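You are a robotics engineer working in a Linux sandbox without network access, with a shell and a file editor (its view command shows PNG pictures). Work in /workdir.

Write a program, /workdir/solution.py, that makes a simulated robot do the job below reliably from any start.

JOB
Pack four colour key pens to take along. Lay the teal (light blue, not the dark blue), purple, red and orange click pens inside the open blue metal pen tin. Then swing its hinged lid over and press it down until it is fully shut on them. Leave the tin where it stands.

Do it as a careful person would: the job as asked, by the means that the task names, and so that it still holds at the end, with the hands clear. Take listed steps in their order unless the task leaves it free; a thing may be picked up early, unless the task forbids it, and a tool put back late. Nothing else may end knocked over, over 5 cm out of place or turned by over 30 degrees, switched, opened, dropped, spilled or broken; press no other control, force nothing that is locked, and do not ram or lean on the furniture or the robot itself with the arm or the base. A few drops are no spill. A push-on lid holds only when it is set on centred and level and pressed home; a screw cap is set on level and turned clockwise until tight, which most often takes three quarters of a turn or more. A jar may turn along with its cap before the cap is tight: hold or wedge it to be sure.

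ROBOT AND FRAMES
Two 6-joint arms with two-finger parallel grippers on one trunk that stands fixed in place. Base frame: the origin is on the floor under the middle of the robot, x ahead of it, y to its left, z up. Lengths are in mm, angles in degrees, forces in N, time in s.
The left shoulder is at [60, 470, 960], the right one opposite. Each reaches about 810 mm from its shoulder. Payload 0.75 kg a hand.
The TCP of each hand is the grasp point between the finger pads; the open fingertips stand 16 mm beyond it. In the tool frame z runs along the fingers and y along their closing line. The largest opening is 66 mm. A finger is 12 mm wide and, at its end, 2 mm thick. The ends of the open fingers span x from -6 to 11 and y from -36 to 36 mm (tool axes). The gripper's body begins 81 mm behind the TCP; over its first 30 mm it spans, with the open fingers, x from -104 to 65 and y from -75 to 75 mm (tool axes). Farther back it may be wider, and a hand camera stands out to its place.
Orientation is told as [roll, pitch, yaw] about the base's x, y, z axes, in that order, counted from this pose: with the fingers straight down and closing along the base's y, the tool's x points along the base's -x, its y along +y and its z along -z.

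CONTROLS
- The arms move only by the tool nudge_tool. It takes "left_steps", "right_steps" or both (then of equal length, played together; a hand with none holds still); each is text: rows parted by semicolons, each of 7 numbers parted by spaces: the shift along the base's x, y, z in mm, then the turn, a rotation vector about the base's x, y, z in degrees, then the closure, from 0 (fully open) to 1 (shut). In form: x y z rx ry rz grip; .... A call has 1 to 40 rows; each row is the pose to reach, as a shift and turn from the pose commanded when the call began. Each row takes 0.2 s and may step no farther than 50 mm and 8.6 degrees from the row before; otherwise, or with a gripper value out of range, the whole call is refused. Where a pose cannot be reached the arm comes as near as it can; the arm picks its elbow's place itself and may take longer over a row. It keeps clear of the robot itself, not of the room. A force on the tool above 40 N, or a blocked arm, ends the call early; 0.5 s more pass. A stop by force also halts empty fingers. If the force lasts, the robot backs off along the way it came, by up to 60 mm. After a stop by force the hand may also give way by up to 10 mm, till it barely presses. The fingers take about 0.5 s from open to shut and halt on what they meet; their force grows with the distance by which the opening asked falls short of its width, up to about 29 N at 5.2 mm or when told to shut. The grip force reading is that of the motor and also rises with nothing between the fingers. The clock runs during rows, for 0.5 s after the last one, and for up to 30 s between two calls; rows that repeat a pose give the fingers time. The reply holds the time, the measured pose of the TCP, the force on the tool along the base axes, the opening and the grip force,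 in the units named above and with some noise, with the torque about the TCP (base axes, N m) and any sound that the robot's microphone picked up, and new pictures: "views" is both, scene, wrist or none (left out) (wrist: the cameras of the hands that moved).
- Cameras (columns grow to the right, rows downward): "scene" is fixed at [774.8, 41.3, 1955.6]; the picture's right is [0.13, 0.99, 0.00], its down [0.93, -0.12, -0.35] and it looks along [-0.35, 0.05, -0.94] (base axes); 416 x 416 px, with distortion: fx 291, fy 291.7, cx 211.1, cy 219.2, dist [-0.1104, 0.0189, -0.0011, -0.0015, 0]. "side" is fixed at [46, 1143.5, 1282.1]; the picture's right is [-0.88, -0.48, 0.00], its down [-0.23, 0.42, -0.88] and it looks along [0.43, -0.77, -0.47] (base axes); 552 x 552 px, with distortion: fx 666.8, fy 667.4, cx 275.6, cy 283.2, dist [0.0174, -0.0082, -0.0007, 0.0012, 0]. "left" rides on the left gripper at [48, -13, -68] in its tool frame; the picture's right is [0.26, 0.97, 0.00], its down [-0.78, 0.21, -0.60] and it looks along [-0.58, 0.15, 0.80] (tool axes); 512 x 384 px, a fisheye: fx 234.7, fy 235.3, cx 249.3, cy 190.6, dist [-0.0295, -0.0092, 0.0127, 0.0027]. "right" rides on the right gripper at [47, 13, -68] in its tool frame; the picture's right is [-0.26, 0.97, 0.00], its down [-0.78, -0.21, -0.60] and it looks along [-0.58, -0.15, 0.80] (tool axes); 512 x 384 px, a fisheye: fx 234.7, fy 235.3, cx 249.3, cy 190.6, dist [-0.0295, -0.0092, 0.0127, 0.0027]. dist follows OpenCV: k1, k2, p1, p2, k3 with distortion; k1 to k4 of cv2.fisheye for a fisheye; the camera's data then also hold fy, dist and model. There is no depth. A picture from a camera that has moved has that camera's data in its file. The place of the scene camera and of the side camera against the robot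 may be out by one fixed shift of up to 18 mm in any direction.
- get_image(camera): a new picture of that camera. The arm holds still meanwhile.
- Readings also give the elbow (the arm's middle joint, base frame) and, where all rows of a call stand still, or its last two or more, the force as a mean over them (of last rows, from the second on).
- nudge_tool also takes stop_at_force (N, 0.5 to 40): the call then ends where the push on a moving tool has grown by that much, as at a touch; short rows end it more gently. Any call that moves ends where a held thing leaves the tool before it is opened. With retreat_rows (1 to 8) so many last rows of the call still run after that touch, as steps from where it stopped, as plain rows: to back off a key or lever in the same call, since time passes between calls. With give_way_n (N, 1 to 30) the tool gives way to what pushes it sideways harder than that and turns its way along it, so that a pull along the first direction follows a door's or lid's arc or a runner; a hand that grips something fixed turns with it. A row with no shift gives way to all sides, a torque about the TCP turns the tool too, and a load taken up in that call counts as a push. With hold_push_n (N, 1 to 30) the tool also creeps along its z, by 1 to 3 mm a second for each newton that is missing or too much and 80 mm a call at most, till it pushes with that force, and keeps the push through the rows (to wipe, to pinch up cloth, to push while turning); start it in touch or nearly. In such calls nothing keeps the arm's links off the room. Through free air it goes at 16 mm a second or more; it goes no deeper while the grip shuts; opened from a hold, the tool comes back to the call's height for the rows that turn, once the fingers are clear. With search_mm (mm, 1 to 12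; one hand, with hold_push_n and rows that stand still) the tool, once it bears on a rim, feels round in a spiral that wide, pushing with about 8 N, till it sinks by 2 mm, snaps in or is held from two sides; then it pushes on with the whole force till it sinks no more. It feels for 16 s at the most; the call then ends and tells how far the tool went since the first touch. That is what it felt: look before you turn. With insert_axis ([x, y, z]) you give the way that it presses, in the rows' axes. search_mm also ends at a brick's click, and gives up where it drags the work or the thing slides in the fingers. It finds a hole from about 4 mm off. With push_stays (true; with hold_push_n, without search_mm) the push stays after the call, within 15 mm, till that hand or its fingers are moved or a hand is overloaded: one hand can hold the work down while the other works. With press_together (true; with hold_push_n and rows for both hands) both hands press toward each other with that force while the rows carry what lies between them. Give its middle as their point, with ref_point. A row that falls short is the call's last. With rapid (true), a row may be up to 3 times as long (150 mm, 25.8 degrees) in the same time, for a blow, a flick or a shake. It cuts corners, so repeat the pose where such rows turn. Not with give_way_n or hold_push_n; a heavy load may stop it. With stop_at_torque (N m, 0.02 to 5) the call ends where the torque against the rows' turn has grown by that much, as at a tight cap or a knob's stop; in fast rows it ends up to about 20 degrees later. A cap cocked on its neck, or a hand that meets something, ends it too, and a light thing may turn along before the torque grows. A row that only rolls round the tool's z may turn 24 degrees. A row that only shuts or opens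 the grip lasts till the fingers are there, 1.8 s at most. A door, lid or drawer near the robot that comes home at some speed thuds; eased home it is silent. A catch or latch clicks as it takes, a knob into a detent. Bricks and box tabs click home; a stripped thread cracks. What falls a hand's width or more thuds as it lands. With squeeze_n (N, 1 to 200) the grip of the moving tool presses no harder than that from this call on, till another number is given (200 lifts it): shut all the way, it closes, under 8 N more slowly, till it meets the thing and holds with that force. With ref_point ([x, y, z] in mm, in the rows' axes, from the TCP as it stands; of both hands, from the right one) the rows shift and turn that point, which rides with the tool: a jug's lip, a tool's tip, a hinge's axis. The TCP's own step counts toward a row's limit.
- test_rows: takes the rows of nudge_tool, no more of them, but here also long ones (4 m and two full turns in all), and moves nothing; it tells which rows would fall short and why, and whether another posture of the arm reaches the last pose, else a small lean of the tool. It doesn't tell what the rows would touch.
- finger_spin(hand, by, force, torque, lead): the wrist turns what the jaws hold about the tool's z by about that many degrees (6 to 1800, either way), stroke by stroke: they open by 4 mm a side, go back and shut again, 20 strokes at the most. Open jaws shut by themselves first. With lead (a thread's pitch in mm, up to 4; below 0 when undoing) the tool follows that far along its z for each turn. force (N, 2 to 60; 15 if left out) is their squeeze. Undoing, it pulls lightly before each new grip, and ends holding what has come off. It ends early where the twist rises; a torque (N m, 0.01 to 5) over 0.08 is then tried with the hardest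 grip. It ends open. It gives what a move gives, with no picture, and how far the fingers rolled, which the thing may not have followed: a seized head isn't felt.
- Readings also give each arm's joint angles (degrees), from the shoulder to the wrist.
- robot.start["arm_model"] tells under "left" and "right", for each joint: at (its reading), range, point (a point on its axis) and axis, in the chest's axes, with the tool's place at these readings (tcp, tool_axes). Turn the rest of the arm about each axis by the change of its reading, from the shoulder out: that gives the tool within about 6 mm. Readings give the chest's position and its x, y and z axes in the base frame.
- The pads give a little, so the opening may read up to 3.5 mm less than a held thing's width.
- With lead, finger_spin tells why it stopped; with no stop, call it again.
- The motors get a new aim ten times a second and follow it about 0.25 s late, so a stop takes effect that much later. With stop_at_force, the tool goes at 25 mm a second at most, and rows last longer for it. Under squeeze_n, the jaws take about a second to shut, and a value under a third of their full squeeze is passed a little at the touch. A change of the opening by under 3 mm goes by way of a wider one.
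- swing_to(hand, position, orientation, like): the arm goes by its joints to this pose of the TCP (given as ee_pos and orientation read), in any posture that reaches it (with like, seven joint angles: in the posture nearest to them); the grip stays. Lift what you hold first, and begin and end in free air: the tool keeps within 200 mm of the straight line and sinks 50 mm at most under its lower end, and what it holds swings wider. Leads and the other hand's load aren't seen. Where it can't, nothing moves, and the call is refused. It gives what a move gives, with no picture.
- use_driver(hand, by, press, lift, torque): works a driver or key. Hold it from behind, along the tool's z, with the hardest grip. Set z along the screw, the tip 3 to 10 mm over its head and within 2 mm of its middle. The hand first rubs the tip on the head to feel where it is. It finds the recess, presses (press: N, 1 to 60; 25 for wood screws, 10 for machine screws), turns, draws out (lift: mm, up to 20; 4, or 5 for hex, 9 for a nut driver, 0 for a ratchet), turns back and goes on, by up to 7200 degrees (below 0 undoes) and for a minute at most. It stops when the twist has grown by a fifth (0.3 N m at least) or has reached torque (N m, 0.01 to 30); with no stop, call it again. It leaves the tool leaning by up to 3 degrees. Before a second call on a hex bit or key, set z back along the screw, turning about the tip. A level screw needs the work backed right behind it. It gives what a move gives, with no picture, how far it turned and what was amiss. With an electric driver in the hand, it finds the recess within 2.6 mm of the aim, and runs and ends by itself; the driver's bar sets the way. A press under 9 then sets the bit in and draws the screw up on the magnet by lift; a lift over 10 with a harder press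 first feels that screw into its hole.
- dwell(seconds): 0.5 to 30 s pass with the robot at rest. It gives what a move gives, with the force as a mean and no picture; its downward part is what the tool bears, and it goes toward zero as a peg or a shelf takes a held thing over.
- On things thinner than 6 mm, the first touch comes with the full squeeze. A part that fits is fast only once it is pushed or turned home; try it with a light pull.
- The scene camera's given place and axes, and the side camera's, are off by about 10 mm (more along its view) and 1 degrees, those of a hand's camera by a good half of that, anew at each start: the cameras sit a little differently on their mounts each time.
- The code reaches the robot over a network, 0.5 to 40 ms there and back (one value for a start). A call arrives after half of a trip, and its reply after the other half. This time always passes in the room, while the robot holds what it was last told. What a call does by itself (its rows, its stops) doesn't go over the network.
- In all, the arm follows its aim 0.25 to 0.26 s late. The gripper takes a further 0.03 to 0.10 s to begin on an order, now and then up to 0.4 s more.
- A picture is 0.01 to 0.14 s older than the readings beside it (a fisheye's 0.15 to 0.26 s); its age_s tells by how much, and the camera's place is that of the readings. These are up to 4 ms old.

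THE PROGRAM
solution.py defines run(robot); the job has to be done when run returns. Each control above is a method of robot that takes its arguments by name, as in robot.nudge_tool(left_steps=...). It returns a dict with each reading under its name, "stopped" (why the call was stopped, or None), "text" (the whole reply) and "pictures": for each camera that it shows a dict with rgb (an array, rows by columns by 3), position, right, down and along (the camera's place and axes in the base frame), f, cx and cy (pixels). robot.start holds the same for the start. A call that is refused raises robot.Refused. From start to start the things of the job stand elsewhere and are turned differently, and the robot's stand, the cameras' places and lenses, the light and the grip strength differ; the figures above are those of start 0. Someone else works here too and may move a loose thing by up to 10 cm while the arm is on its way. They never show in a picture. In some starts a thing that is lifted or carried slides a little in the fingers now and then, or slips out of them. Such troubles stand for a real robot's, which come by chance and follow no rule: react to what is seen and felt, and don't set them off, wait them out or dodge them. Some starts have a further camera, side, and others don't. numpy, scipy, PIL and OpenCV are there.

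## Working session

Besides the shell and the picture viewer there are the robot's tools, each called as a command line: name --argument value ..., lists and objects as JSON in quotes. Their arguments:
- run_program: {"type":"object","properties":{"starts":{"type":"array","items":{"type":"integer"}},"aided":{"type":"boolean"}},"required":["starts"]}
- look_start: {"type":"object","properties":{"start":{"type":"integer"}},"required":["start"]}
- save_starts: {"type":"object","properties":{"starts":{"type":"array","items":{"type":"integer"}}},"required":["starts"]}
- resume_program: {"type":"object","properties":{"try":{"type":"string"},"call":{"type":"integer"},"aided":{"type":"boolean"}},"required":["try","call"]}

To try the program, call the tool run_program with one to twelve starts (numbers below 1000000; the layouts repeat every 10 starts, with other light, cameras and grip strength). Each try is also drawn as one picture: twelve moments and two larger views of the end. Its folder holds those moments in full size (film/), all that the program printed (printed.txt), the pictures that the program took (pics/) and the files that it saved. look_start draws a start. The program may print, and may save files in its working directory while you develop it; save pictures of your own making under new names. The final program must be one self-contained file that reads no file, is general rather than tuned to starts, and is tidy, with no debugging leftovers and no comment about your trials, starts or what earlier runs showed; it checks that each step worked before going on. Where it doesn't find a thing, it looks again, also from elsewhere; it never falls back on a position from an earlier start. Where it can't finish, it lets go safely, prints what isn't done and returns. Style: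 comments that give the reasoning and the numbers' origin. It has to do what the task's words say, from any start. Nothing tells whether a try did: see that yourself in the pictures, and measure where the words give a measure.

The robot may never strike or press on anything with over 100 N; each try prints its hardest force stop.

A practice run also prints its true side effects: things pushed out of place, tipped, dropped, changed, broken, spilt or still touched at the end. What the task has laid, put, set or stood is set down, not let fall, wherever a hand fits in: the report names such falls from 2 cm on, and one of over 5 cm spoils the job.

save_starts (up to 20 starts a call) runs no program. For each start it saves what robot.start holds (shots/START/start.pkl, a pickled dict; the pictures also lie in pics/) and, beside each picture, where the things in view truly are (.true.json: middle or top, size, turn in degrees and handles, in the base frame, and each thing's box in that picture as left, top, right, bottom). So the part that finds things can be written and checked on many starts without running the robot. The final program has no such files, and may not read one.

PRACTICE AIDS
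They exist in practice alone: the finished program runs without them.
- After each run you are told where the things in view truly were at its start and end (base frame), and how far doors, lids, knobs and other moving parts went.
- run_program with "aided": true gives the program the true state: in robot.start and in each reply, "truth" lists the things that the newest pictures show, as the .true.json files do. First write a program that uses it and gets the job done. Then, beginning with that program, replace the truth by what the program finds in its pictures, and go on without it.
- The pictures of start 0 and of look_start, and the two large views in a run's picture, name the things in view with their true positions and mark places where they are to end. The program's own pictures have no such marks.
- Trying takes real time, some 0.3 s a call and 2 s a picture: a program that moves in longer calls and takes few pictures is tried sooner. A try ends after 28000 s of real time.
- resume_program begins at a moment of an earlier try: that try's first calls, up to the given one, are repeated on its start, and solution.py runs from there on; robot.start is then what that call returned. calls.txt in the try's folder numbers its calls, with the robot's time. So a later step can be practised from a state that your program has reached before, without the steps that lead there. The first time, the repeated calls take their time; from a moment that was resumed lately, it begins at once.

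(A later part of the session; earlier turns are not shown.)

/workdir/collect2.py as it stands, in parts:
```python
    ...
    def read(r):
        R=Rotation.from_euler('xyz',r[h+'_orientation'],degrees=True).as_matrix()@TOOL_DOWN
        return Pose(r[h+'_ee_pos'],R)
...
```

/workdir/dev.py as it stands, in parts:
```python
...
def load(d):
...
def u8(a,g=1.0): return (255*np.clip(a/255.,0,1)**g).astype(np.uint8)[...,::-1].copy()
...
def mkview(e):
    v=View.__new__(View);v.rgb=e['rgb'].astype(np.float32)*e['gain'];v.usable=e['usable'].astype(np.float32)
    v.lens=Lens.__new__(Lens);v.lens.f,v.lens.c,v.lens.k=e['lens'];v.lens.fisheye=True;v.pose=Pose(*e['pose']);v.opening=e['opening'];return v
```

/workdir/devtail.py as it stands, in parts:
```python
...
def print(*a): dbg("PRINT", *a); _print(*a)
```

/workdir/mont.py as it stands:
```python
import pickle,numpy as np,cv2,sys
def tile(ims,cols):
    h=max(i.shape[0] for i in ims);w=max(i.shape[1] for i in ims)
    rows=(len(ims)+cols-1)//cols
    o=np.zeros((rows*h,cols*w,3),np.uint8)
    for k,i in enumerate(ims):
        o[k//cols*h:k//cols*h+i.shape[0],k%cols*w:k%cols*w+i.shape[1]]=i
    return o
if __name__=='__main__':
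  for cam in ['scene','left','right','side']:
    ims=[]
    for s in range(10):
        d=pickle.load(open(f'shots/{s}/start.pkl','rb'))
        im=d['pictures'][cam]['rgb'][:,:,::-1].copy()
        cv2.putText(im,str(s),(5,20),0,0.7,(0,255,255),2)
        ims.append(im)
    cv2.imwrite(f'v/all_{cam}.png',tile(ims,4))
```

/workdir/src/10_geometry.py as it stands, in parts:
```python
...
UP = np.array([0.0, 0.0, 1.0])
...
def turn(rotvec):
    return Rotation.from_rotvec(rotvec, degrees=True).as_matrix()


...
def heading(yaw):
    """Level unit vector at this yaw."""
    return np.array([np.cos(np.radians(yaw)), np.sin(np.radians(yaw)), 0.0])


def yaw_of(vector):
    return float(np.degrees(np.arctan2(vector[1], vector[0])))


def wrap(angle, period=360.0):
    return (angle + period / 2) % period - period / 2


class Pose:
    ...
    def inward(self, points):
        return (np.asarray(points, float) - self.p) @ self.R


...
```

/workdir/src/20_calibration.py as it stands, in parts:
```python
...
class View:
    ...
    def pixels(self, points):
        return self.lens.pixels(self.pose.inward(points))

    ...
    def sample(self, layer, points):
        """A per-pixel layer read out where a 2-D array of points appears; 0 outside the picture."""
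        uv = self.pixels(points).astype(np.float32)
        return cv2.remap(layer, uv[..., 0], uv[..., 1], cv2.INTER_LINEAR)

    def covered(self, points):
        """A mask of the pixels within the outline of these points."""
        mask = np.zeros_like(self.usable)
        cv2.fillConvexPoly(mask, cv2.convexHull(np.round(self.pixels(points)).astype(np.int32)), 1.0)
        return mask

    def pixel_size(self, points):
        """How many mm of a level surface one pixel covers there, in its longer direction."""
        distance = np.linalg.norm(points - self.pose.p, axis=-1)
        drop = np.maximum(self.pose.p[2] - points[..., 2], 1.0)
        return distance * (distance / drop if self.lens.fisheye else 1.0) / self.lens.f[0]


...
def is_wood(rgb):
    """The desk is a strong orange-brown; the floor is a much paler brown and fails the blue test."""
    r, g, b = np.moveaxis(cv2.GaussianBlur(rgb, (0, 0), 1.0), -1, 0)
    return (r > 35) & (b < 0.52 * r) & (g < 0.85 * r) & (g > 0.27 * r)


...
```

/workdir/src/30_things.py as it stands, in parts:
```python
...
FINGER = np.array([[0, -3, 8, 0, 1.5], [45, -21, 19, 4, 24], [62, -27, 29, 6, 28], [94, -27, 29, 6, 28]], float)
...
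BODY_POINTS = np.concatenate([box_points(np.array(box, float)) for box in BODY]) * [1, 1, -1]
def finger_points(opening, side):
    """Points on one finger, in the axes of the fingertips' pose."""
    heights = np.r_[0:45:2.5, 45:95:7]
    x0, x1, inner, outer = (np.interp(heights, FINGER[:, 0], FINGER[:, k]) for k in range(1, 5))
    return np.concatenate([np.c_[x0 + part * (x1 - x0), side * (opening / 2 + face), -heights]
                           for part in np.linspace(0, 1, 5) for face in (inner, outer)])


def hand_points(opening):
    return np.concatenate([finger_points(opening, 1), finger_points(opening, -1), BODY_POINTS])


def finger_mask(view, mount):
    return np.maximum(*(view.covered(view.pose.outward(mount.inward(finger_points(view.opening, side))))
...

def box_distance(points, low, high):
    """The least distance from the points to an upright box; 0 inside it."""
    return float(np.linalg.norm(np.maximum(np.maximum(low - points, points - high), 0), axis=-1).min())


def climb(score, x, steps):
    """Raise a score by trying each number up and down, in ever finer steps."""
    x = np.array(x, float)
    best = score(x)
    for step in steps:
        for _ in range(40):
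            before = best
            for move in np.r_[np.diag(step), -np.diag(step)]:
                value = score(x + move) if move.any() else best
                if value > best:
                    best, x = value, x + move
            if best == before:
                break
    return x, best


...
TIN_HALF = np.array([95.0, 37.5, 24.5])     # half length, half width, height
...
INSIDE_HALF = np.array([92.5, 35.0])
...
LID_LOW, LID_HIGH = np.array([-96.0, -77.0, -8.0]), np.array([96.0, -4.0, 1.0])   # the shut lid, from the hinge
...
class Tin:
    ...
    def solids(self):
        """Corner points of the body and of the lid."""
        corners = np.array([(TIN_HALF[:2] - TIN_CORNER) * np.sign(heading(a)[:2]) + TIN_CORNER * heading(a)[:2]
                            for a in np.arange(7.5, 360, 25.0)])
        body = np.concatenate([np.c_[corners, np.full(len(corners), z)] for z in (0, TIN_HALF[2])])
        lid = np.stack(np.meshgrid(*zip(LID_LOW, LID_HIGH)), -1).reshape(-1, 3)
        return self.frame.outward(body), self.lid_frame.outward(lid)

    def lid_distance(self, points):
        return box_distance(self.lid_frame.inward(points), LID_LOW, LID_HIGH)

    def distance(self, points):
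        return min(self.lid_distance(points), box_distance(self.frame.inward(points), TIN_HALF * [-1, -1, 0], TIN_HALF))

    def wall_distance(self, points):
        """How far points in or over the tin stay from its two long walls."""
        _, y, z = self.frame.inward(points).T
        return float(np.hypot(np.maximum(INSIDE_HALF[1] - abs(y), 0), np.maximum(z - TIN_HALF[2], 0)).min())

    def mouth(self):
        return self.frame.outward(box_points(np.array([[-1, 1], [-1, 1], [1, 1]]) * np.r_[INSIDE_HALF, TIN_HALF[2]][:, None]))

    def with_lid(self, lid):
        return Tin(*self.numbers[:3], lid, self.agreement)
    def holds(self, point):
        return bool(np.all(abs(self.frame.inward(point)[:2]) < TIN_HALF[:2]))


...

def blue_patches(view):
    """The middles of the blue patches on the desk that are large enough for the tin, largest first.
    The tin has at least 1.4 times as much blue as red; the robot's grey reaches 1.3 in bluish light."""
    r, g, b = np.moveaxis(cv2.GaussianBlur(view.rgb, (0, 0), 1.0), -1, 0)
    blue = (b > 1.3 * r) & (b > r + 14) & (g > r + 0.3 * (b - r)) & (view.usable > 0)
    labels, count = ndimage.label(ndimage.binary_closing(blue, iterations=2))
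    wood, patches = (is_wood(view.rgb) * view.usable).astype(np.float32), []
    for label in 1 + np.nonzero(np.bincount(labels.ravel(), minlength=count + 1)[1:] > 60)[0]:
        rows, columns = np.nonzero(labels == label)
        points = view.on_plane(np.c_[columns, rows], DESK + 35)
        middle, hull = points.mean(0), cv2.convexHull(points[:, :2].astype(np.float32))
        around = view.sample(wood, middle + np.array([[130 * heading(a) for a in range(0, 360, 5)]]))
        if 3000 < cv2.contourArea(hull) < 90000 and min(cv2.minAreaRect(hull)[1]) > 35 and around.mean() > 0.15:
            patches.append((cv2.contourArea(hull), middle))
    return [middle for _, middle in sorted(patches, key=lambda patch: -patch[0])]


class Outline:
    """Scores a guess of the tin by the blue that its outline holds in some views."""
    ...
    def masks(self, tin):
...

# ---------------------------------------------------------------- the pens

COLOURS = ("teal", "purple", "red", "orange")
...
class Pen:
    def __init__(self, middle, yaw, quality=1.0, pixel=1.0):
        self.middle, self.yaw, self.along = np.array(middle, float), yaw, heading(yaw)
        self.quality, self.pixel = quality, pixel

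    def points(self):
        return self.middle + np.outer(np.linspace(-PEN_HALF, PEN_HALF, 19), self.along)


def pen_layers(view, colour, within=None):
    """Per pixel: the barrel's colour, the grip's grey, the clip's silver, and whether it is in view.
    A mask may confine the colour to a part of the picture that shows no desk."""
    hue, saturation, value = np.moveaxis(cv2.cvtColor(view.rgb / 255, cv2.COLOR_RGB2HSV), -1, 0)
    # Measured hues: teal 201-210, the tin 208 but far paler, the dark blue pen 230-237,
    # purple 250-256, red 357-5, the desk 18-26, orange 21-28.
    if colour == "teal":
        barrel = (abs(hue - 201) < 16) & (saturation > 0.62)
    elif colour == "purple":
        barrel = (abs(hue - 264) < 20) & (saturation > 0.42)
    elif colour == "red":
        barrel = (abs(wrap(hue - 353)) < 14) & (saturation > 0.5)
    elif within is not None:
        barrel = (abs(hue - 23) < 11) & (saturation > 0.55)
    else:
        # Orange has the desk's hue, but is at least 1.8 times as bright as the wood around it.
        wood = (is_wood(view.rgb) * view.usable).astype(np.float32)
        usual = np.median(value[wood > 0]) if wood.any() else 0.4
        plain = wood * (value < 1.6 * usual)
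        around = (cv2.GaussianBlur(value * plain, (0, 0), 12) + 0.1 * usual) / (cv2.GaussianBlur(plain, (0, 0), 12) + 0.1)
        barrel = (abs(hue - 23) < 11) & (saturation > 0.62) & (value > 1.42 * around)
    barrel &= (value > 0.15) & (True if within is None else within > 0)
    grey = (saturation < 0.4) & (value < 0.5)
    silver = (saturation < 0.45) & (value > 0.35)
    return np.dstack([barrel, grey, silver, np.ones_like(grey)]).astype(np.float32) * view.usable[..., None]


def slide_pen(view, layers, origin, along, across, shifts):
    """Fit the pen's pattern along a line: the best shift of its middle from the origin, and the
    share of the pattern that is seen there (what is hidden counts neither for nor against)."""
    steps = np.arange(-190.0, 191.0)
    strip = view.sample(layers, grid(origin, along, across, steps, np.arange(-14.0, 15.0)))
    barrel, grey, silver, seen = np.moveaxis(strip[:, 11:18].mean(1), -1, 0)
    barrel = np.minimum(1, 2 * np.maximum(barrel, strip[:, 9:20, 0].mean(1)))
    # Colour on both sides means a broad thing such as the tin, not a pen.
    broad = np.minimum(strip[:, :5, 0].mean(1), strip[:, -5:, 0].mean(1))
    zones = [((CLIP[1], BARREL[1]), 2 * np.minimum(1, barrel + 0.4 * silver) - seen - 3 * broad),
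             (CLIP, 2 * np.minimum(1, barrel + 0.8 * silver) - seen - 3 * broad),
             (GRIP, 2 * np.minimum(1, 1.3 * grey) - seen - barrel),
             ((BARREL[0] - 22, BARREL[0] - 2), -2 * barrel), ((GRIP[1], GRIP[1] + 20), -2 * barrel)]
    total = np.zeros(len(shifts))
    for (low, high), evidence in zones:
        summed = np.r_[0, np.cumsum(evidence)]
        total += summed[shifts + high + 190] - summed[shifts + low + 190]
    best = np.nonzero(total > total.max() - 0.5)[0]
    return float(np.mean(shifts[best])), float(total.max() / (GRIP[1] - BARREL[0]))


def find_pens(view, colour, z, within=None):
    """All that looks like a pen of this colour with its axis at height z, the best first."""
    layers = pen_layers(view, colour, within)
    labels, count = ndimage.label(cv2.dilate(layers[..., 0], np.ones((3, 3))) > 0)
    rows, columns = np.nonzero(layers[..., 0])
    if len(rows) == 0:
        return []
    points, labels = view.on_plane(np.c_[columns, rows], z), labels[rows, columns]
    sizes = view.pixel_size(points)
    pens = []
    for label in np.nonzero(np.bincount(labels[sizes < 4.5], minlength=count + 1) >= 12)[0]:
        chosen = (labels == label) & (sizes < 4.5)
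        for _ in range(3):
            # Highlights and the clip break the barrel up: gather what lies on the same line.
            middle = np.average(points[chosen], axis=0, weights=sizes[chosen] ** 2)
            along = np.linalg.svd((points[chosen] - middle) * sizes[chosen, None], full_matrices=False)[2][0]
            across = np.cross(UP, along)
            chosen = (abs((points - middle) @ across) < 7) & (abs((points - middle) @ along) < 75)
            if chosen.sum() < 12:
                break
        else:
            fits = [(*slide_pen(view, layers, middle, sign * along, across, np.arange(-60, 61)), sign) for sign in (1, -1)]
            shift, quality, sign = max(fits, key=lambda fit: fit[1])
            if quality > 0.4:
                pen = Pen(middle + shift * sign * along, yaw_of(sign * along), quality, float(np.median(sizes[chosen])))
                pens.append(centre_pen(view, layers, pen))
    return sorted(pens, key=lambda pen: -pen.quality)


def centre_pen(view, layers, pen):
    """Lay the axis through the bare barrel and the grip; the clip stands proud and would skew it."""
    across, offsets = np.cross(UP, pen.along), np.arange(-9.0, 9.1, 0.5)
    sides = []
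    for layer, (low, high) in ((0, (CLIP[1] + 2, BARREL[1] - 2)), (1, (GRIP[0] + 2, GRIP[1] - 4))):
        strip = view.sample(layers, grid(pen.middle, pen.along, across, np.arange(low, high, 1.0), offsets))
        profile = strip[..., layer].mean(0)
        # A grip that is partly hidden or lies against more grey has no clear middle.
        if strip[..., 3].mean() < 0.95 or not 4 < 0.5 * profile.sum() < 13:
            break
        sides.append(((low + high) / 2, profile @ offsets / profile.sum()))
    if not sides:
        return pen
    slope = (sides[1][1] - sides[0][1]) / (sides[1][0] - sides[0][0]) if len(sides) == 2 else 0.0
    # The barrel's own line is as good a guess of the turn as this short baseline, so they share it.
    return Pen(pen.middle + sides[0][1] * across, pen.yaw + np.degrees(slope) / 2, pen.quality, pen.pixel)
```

View /workdir/v/a.png

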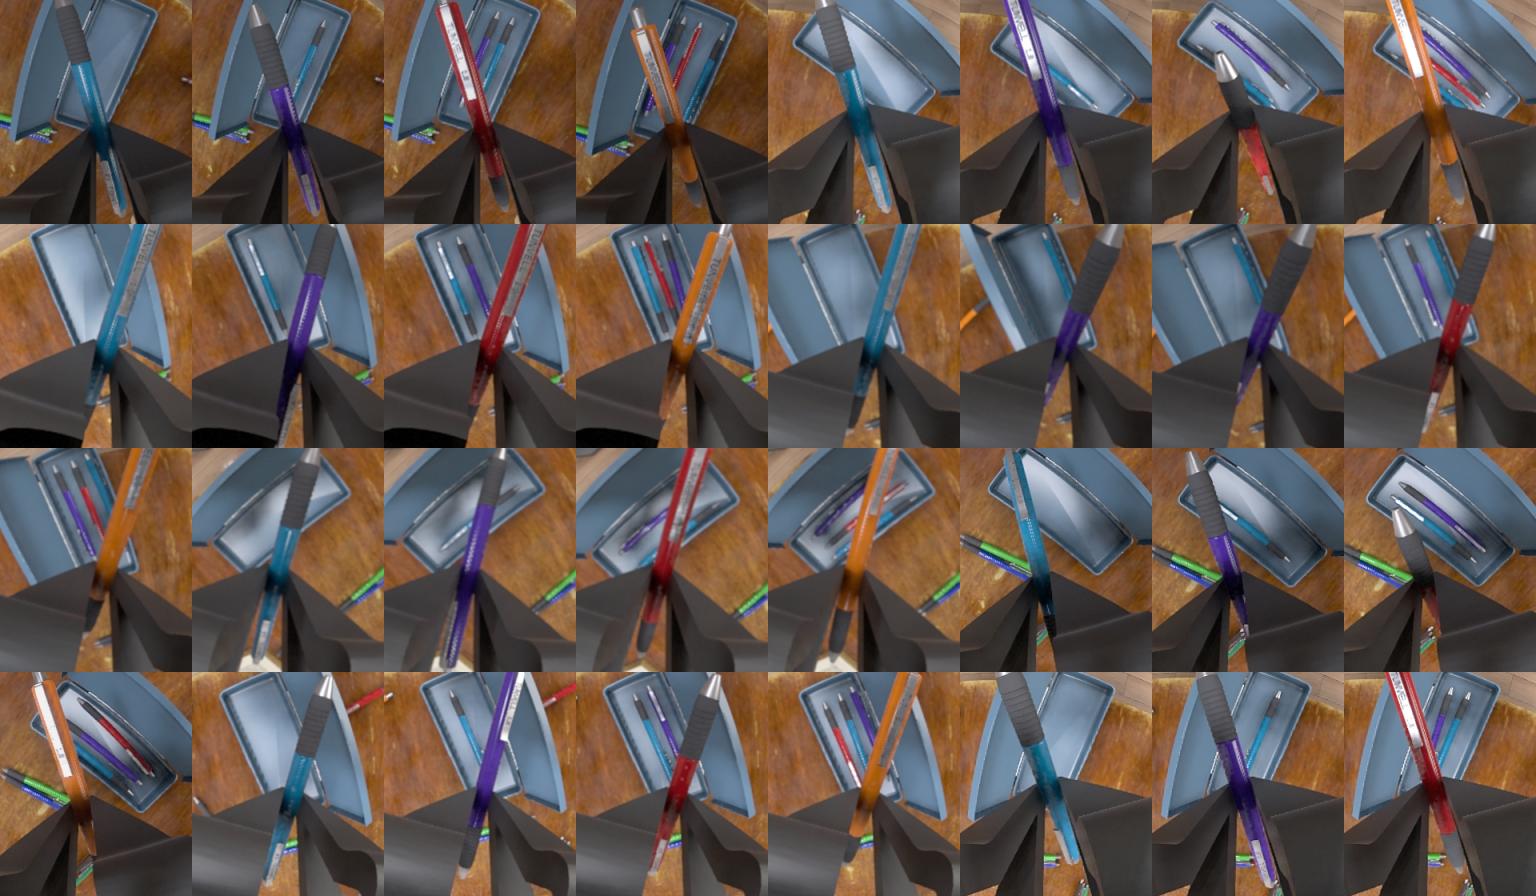

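```bash
cd /workdir; python3 - <<'EOF'
p='src/30_things.py'; s=open(p).read()
old=s[s.index('def pen_layers'):s.index('def slide_pen')]
new='''def pen_layers(view, colour, tin):
    """Per pixel: the barrel's colour, the grip's grey, the clip's silver, and whether it is in view."""
    hue, saturation, value = np.moveaxis(cv2.cvtColor(view.rgb / 255, cv2.COLOR_RGB2HSV), -1, 0)
    # Measured hues: teal 201-206, the tin 208-212 and paler, the dark blue pen 230-237,
    # purple 250-256, red 355-358, the desk 18-26, orange 18-28.
    if colour == "teal":
        # Green less red, as a share of blue: about 0.45 on the pen, under 0.3 on the tin's shaded walls.
        barrel = (hue > 185) & (saturation * (240 - hue) / 60 > TEAL)
    elif colour == "purple":
        barrel = (abs(hue - 264) < 20) & (saturation > 0.42)
    elif colour == "red":
        barrel = (abs(wrap(hue - 353)) < 14) & (saturation > 0.45)
    else:
        # Orange has the desk's hue, but is at least 1.8 times as bright as the wood around it.
        wood = (is_wood(view.rgb) * view.usable).astype(np.float32)
        usual = np.median(value[wood > 0]) if wood.any() else 0.4
        plain = wood * (value < 1.6 * usual)
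        around = (cv2.GaussianBlur(value * plain, (0, 0), 12) + 0.1 * usual) / (cv2.GaussianBlur(plain, (0, 0), 12) + 0.1)
        no_desk = view.covered(tin.mouth()) > 0
        barrel = (abs(hue - 23) < 11) & np.where(no_desk, saturation > 0.5, (saturation > 0.62) & (value > 1.42 * around))
    grey = (saturation < 0.4) & (value < 0.5)
    silver = (saturation < 0.45) & (value > 0.35)
    return np.dstack([barrel & (value > 0.15), grey, silver, np.ones_like(grey)]).astype(np.float32) * view.usable[..., None]


'''
s=s.replace(old,"TEAL=0.33\n"+new).replace("def find_pens(view, colour, z, within=None):","def find_pens(view, colour, tin, z):").replace("layers = pen_layers(view, colour, within)","layers = pen_layers(view, colour, tin)")
open(p,'w').write(s)
EOF
cat > t17.py <<'EOF'
from dev import *
import dev
E=pickle.load(open('views3.pkl','rb'))
cols=sys.argv[1].split(',')
for th in map(float,sys.argv[2:] or ['0.33']):
  dev.TEAL=th
  for c in cols:
    IN=[];OUT=[];FP=[];ERR=[]
    for i,e in enumerate(E):
        if e['opening']<12 or c not in e['pens']: continue
        v=mkview(e);tin=Tin(*e['tin']);m,yaw,_=e['pens'][c];true=Pen(m,yaw)
        vis=v.sample(v.usable,true.points()[None]).mean()
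        intin=tin.holds(m)
        if intin and not e['attin']: continue
        ps=find_pens(v,c,tin,m[2])
        ok=[p for p in ps if np.linalg.norm(p.middle-m)<14 and abs(wrap(p.yaw-yaw))<10]
        FP+=[(p.quality,i) for p in ps if np.linalg.norm(p.middle-m)>30]
        if vis>.85 and v.pixel_size(m)<1.6:
            (IN if intin else OUT).append((ok[0].quality if ok else 0,i))
            if ok and intin: ERR.append(np.r_[tin.frame.R.T@(ok[0].middle-m),wrap(ok[0].yaw-yaw)])
    f=lambda L:' '.join('%.2f@%d'%x for x in L)
    print(th,c,'in',len(IN),f(sorted(IN)[:5]),'| desk',len(OUT),f(sorted(OUT)[:6]),'| false',f(sorted(FP)[::-1][:4]),'| err',np.std(ERR,0))
EOF
python3 t17.py teal 0.30 0.33 0.36; python3 t17.py purple,red,orange
```

```text
0.3 teal in 74 0.75@410 0.76@430 0.77@452 0.78@420 0.78@462 | desk 33 0.77@48 0.78@99 0.81@342 0.81@310 0.82@495 0.82@32 | false 0.44@390 0.40@441 0.40@374 | err [3.5 0.7 0.  1.6]
0.33 teal in 74 0.63@452 0.64@462 0.65@410 0.67@400 0.69@430 | desk 33 0.74@48 0.74@99 0.75@32 0.75@342 0.76@16 0.77@495 | false  | err [3.6 0.6 0.  1.4]
0.36 teal in 74 0.51@452 0.53@462 0.54@430 0.54@410 0.57@400 | desk 33 0.71@48 0.71@342 0.71@99 0.74@32 0.75@16 0.75@327 | false  | err [3.6 0.6 0.  1.4]
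0.33 purple in 48 0.81@7 0.85@470 0.96@106 0.97@78 0.97@82 | desk 33 0.86@4 0.88@484 0.93@362 0.96@71 0.96@72 0.96@5 | false 0.61@444 0.61@444 0.57@402 0.57@402 | err [3.7 0.5 0.  0.8]
0.33 red in 32 0.95@110 0.97@78 0.98@142 0.99@66 0.99@321 | desk 45 0.61@349 0.62@92 0.67@102 0.68@345 0.69@504 0.72@106 | false  | err [2.9 0.3 0.  0.9]
0.33 orange in 16 0.95@373 0.95@66 0.95@357 0.96@47 0.97@478 | desk 53 0.00@3 0.00@51 0.00@58 0.47@13 0.48@138 0.48@7 | false 0.54@354 0.44@322 0.44@111 | err [2.4 0.5 0.  1.3]
```

```bash
cd /workdir; cat > t18.py <<'EOF'
from dev import *
E=pickle.load(open('views3.pkl','rb'))
ims=[]
for a in sys.argv[1:]:
    c,i=a.split('@');c=[x for x in COLOURS if x[0]==c][0];e=E[int(i)];v=mkview(e);tin=Tin(*e['tin'])
    L=pen_layers(v,c,tin);im=u8(v.rgb,.8);im2=im.copy();im2[L[...,0]>0]=(255,255,0)
    for p in find_pens(v,c,tin,765):
        uv=v.pixels(p.points());cv2.circle(im2,tuple(uv[0].astype(int)),3,(0,255,0),-1);cv2.putText(im2,'%.2f'%p.quality,tuple(uv[-1].astype(int)),0,.5,(0,255,0),1)
    if c in e['pens']: cv2.circle(im,tuple(v.pixels(e['pens'][c][0]).astype(int)),12,(0,255,255),1)
    cv2.putText(im,'%s %s %d'%(a,e['d'][5:],e['k']),(70,20),0,.5,(0,255,255),1)
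    ims+=[im[:300,60:450],im2[:300,60:450]]
cv2.imwrite('v/a.png',tile(ims,4))
EOF
python3 t18.py o@3 o@51 o@58 o@13 o@138 p@444 r@349 o@354
```

```text
(no output)
```

View /workdir/v/a.png

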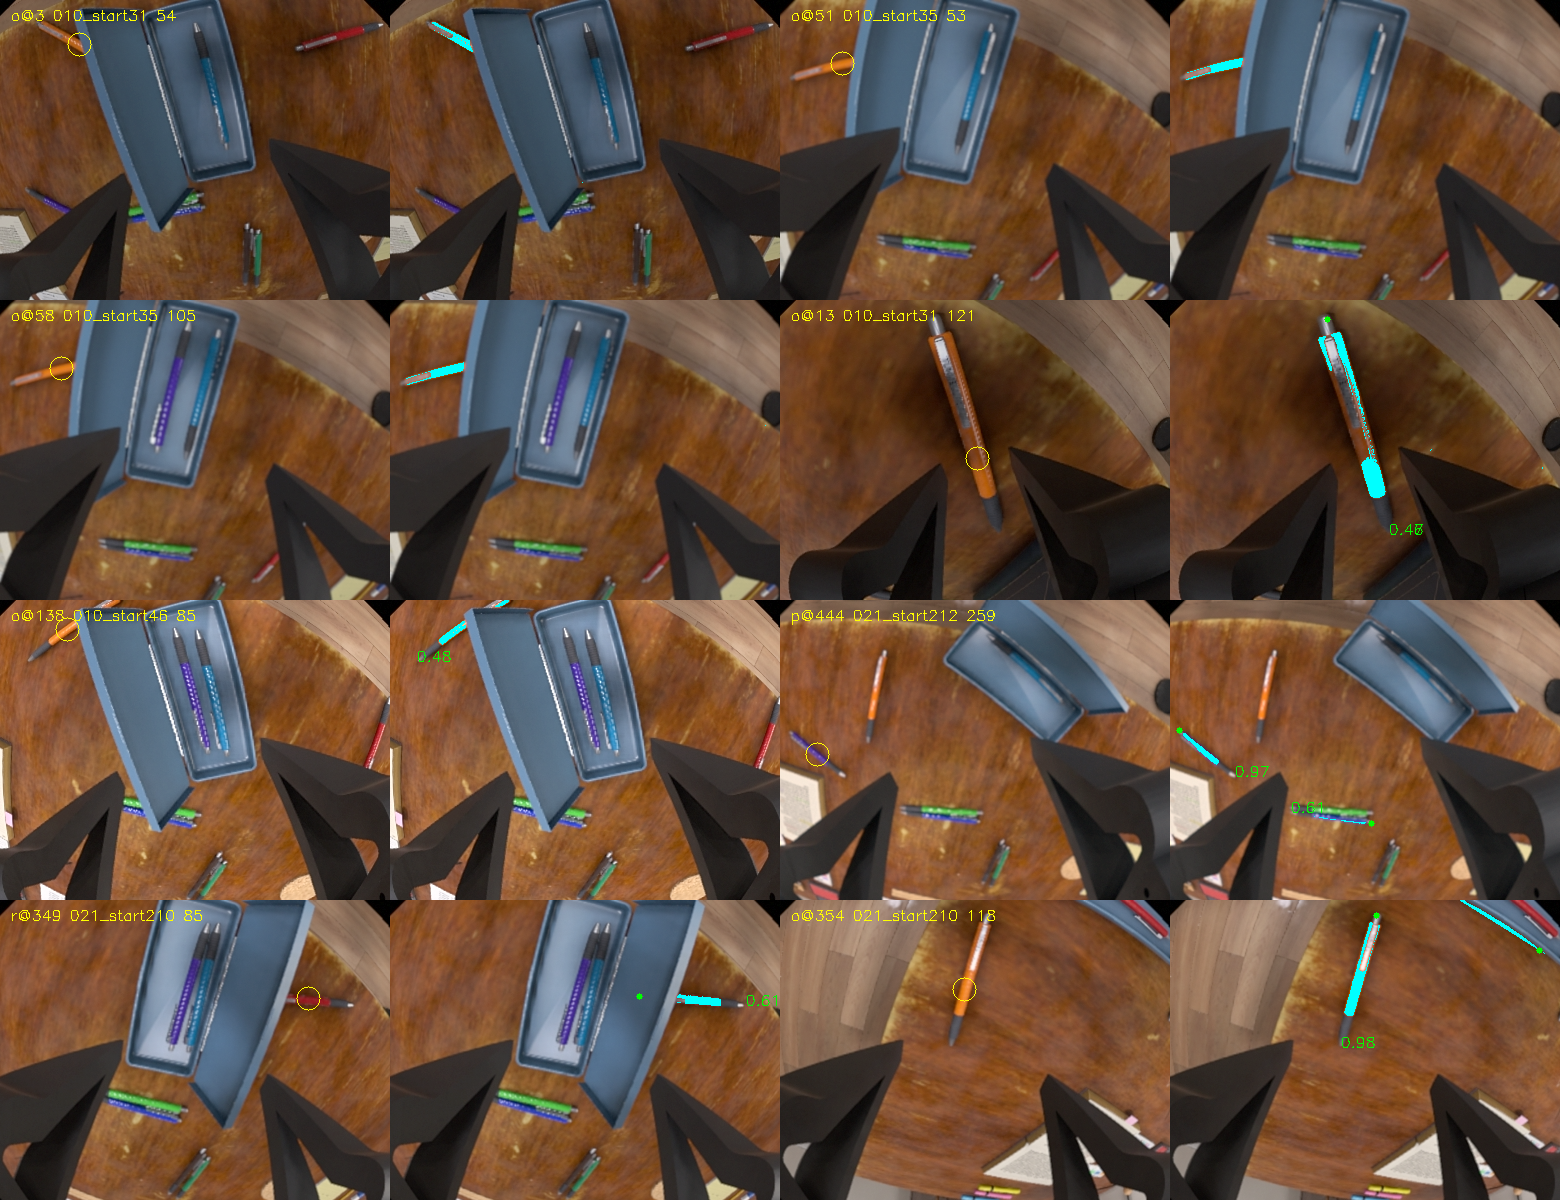

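```bash
cd /workdir; python3 - <<'EOF'
p='src/30_things.py'; s=open(p).read()
old=s[s.index('TEAL=0.33'):s.index('def slide_pen')]
new='''def pen_layers(view, colour, tin):
    """Per pixel: the barrel's colour, the grip's grey, the clip's silver, and whether it is in view."""
    hue, saturation, value = np.moveaxis(cv2.cvtColor(view.rgb / 255, cv2.COLOR_RGB2HSV), -1, 0)
    # Measured hues: teal 201-206, the tin 208-212 and paler, the dark blue pen 230-237,
    # purple 250-256, red 355-358, the desk 18-26, orange 18-28.
    if colour == "teal":
        # Green less red, as a share of blue: about 0.45 on the pen, under 0.3 on the tin's shaded walls.
        barrel = (hue > 185) & (saturation * (240 - hue) / 60 > 0.31)
    elif colour == "purple":
        barrel = (abs(hue - 264) < 20) & (saturation > 0.42)
    elif colour == "red":
        barrel = (abs(wrap(hue - 353)) < 14) & (saturation > 0.45)
    else:
        # Orange has the desk's hue, but is about 1.8 times as bright as the wood around it, in shade too.
        wood = (is_wood(view.rgb) * view.usable).astype(np.float32)
        usual = around = np.median(value[wood > 0]) if wood.any() else 0.4
        for limit in (1.6, 1.25, 1.25):
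            plain = wood * (value < limit * around)
            around = (cv2.GaussianBlur(value * plain, (0, 0), 12) + 0.03 * usual) / (cv2.GaussianBlur(plain, (0, 0), 12) + 0.03)
        no_desk = cv2.erode(view.covered(tin.mouth()), np.ones((7, 7))) > 0
        barrel = (abs(hue - 23) < 11) & np.where(no_desk, saturation > 0.5, (saturation > 0.62) & (value > 1.45 * around))
    # The dark blue pen's blurred edges look purple against the desk, and teal against a green pen.
    dark_blue = (abs(hue - 232) < 11) & (saturation > 0.5)
    barrel &= (value > 0.15) & (cv2.GaussianBlur(np.float32(barrel) - 1.5 * dark_blue, (0, 0), 2.0) > 0)
    grey = (saturation < 0.4) & (value < 0.5)
    silver = (saturation < 0.45) & (value > 0.35)
    return np.dstack([barrel, grey, silver, np.ones_like(grey)]).astype(np.float32) * view.usable[..., None]


'''
s=s.replace(old,new)
open(p,'w').write(s)
p='t17.py'; s=open(p).read()
s=s.replace("vis=v.sample(v.usable,true.points()[None]).mean()","vis=v.sample(v.usable*(1-v.covered(tin.solids()[1])),true.points()[None]).mean()")
s=s.replace("if ok and intin: ERR","if ok: ERR").replace("tin.frame.R.T@(ok[0].middle-m)","turn(-yaw*UP)@(ok[0].middle-m)")
open(p,'w').write(s)
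EOF
time python3 t17.py teal,purple,red,orange
```

```text
0.33 teal in 74 0.72@410 0.73@452 0.73@462 0.75@400 0.76@377 | desk 33 0.75@48 0.76@99 0.79@342 0.81@16 0.81@495 0.81@310 | false  | err [1.6 0.9 0.  1.3]
0.33 purple in 48 0.74@7 0.85@470 0.96@106 0.97@82 0.97@78 | desk 32 0.86@4 0.88@484 0.93@362 0.96@71 0.96@72 0.96@5 | false 0.53@419 | err [1.6 0.8 0.  0.8]
0.33 red in 32 0.95@110 0.97@78 0.98@142 0.99@66 0.99@321 | desk 39 0.62@92 0.69@504 0.87@91 0.88@503 0.97@319 0.97@24 | false  | err [1.8 1.  0.  0.8]
0.33 orange in 16 0.95@373 0.95@66 0.95@357 0.96@47 0.97@478 | desk 40 0.72@64 0.76@13 0.83@323 0.90@371 0.91@87 0.92@413 | false  | err [1.3 0.9 0.  1. ]
real	1m16.187s
user	1m6.215s
sys	0m7.109s
```

```bash
cd /workdir; mkdir -p bak; cp -r src bak/src_v2; python3 - <<'EOF'
p='src/30_things.py'; s=open(p).read()
def rep(a,b,cnt=1):
    global s
    assert s.count(a)>=1,a
    s=s.replace(a,b)
rep('''def hand_points(opening):
    return np.concatenate([finger_points(opening, 1), finger_points(opening, -1), BODY_POINTS])
''','''def hand_points(opening):
    """Points on the hand, and between its fingertips, which sweep that space as they shut."""
    between = [[x, y, 0] for x in FINGER[0, 1:3] for y in np.arange(-opening / 2, opening / 2, 2.0)]
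    return np.concatenate([finger_points(opening, 1), finger_points(opening, -1), between, BODY_POINTS])
''')
old=s[s.index('def box_distance'):s.index('def climb')]
rep(old,'')
old=s[s.index('    def lid_distance'):s.index('    def mouth')]
rep(old,'''    def lid_distance(self, points):
        points = self.lid_frame.inward(points)
        return float(np.linalg.norm(points - np.clip(points, LID_LOW, LID_HIGH), axis=-1).min())

    def wall_distance(self, points):
        """How far the points stay from the walls, on whichever side of them they lie."""
        points = self.frame.inward(points)
        inside = (INSIDE_HALF - abs(points[:, :2])).min(1)
        outside = np.linalg.norm(np.maximum(abs(points[:, :2]) - TIN_HALF[:2], 0), axis=1)
        return float(np.hypot(np.maximum(inside, outside), np.maximum(points[:, 2] - TIN_HALF[2], 0)).min())

    def distance(self, points):
        return min(self.lid_distance(points), self.wall_distance(points))

''')
rep('''def blue_patches(view):
    """The middles of the blue patches on the desk that are large enough for the tin, largest first.
    The tin has at least 1.4 times as much blue as red; the robot's grey reaches 1.3 in bluish light."""''','''def blue_patches(view, ratio=1.3):
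    """The middles of the blue patches on the desk that are large enough for the tin, largest first.
    Without a colour cast the tin has 1.65 times as much blue as red; with one, grey can reach 1.3."""''')
rep("blue = (b > 1.3 * r) & (b > r + 14)","blue = (b > ratio * r) & (b > r + 45 * (ratio - 1))")
rep('''# ---------------------------------------------------------------- the pens
''','''def desk_within(view, tin):
    """How many mm^2 of bare desk a picture shows more than 5 mm within the tin's outline."""
    outline = Outline([view], tin.frame.p, 2.0)
    inside = cv2.erode(next(outline.masks(tin)), np.ones((6, 6)))
    return 4 * float(np.sum(inside * view.sample(np.float32(is_wood(view.rgb) * view.usable), outline.points)))


# ---------------------------------------------------------------- the pens
''')
rep('''    def __init__(self, middle, yaw, quality=1.0, pixel=1.0):
        self.middle, self.yaw, self.along = np.array(middle, float), yaw, heading(yaw)
        self.quality, self.pixel = quality, pixel
''','''    """A pen's middle and the way to its point; how well a picture fits it, and that picture's mm per pixel."""

    def __init__(self, middle, yaw, pitch=0.0, quality=1.0, pixel=1.0):
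        self.middle, self.yaw, self.pitch = np.array(middle, float), yaw, pitch
        self.axes = turn(yaw * UP) @ turn([0, -pitch, 0])
        self.along, self.quality, self.pixel = self.axes[:, 0], quality, pixel
''')
rep("yaw_of(sign * along), quality,","yaw_of(sign * along), 0.0, quality,")
rep("pen.yaw + np.degrees(slope) / 2, pen.quality, pen.pixel)","pen.yaw + np.degrees(slope) / 2, 0.0, pen.quality, pen.pixel)")
s+='''

def triangulate(sightings):
    """A pen's height and pitch from two sightings (the camera's place, the pen as if it lay level).
    Each fixes a plane through the pen's axis, and a ray in that plane through its middle."""
    planes = []
    for eye, pen in sightings:
        ray = (pen.middle - eye) / np.linalg.norm(pen.middle - eye)
        normal = np.cross(pen.along, ray) / np.linalg.norm(np.cross(pen.along, ray))
        # The pen's ends are less sharp than its sides, so the planes across it count a fifth.
        planes += [(normal, eye), (0.2 * np.cross(normal, ray), eye)]
    middle = np.linalg.lstsq([n for n, _ in planes], [n @ eye for n, eye in planes], rcond=None)[0]
    along = np.cross(planes[0][0], planes[2][0])
    along *= np.sign(along @ sightings[0][1].along) / np.linalg.norm(along)
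    return Pen(middle, yaw_of(along), float(np.degrees(np.arcsin(along[2]))))
'''
open(p,'w').write(s)
EOF
cat > t19.py <<'EOF'
from dev import *
E=pickle.load(open('views3.pkl','rb'))
R=[]
for i,e in enumerate(E):
    v=mkview(e);tin=Tin(*e['tin'])
    if e['d'].endswith(('5','05','35')): continue
    k=('held' if e['opening']<12 else 'insp') if e['attin'] else 'near' if e['opening']<40 else 'hover'
    sh=[desk_within(v,Tin(*(tin.numbers+np.r_[tin.frame.R[:2,:2]@d,0,0]))) for d in ([0,0],[0,-20],[0,20],[35,0],[0,-50],[0,50])]
    R.append((k,i,sh))
for k in ('held','insp','hover','near'):
    A=np.array([r[2] for r in R if r[0]==k]);I=[r[1] for r in R if r[0]==k]
    print(k,len(A),'top',[(int(A[j,0]),I[j]) for j in np.argsort(-A[:,0])[:5]],'shifted p10',np.percentile(A,10,axis=0),'p50',np.percentile(A,50,axis=0))
EOF
python3 t19.py
```

```text
held 97 top [(4671, 260), (4136, 324), (4004, 356), (3754, 161), (3602, 113)] shifted p10 [   0.  1633.3  210.    13.6 4624.9  140.8] p50 [   13.2  2532.2  3672.6  1720.3  6219.5 10547.2]
insp 105 top [(1273, 325), (1202, 146), (1103, 114), (1100, 277), (1080, 178)] shifted p10 [   0.3 2562.6    0.    42.5 7172.6    0. ] p50 [  13.9 3032.3 3706.1 2062.3 8490.  8962.3]
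hover 174 top [(390, 175), (293, 207), (271, 370), (235, 322), (225, 44)] shifted p10 [0. 0. 0. 0. 0. 0.] p50 [   0.  1258.4    0.2    0.  3450.9    0. ]
near 97 top [(92, 208), (1, 267), (0, 72), (0, 1), (0, 17)] shifted p10 [0. 0. 0. 0. 0. 0.] p50 [0. 0. 0. 0. 0. 0.]
```

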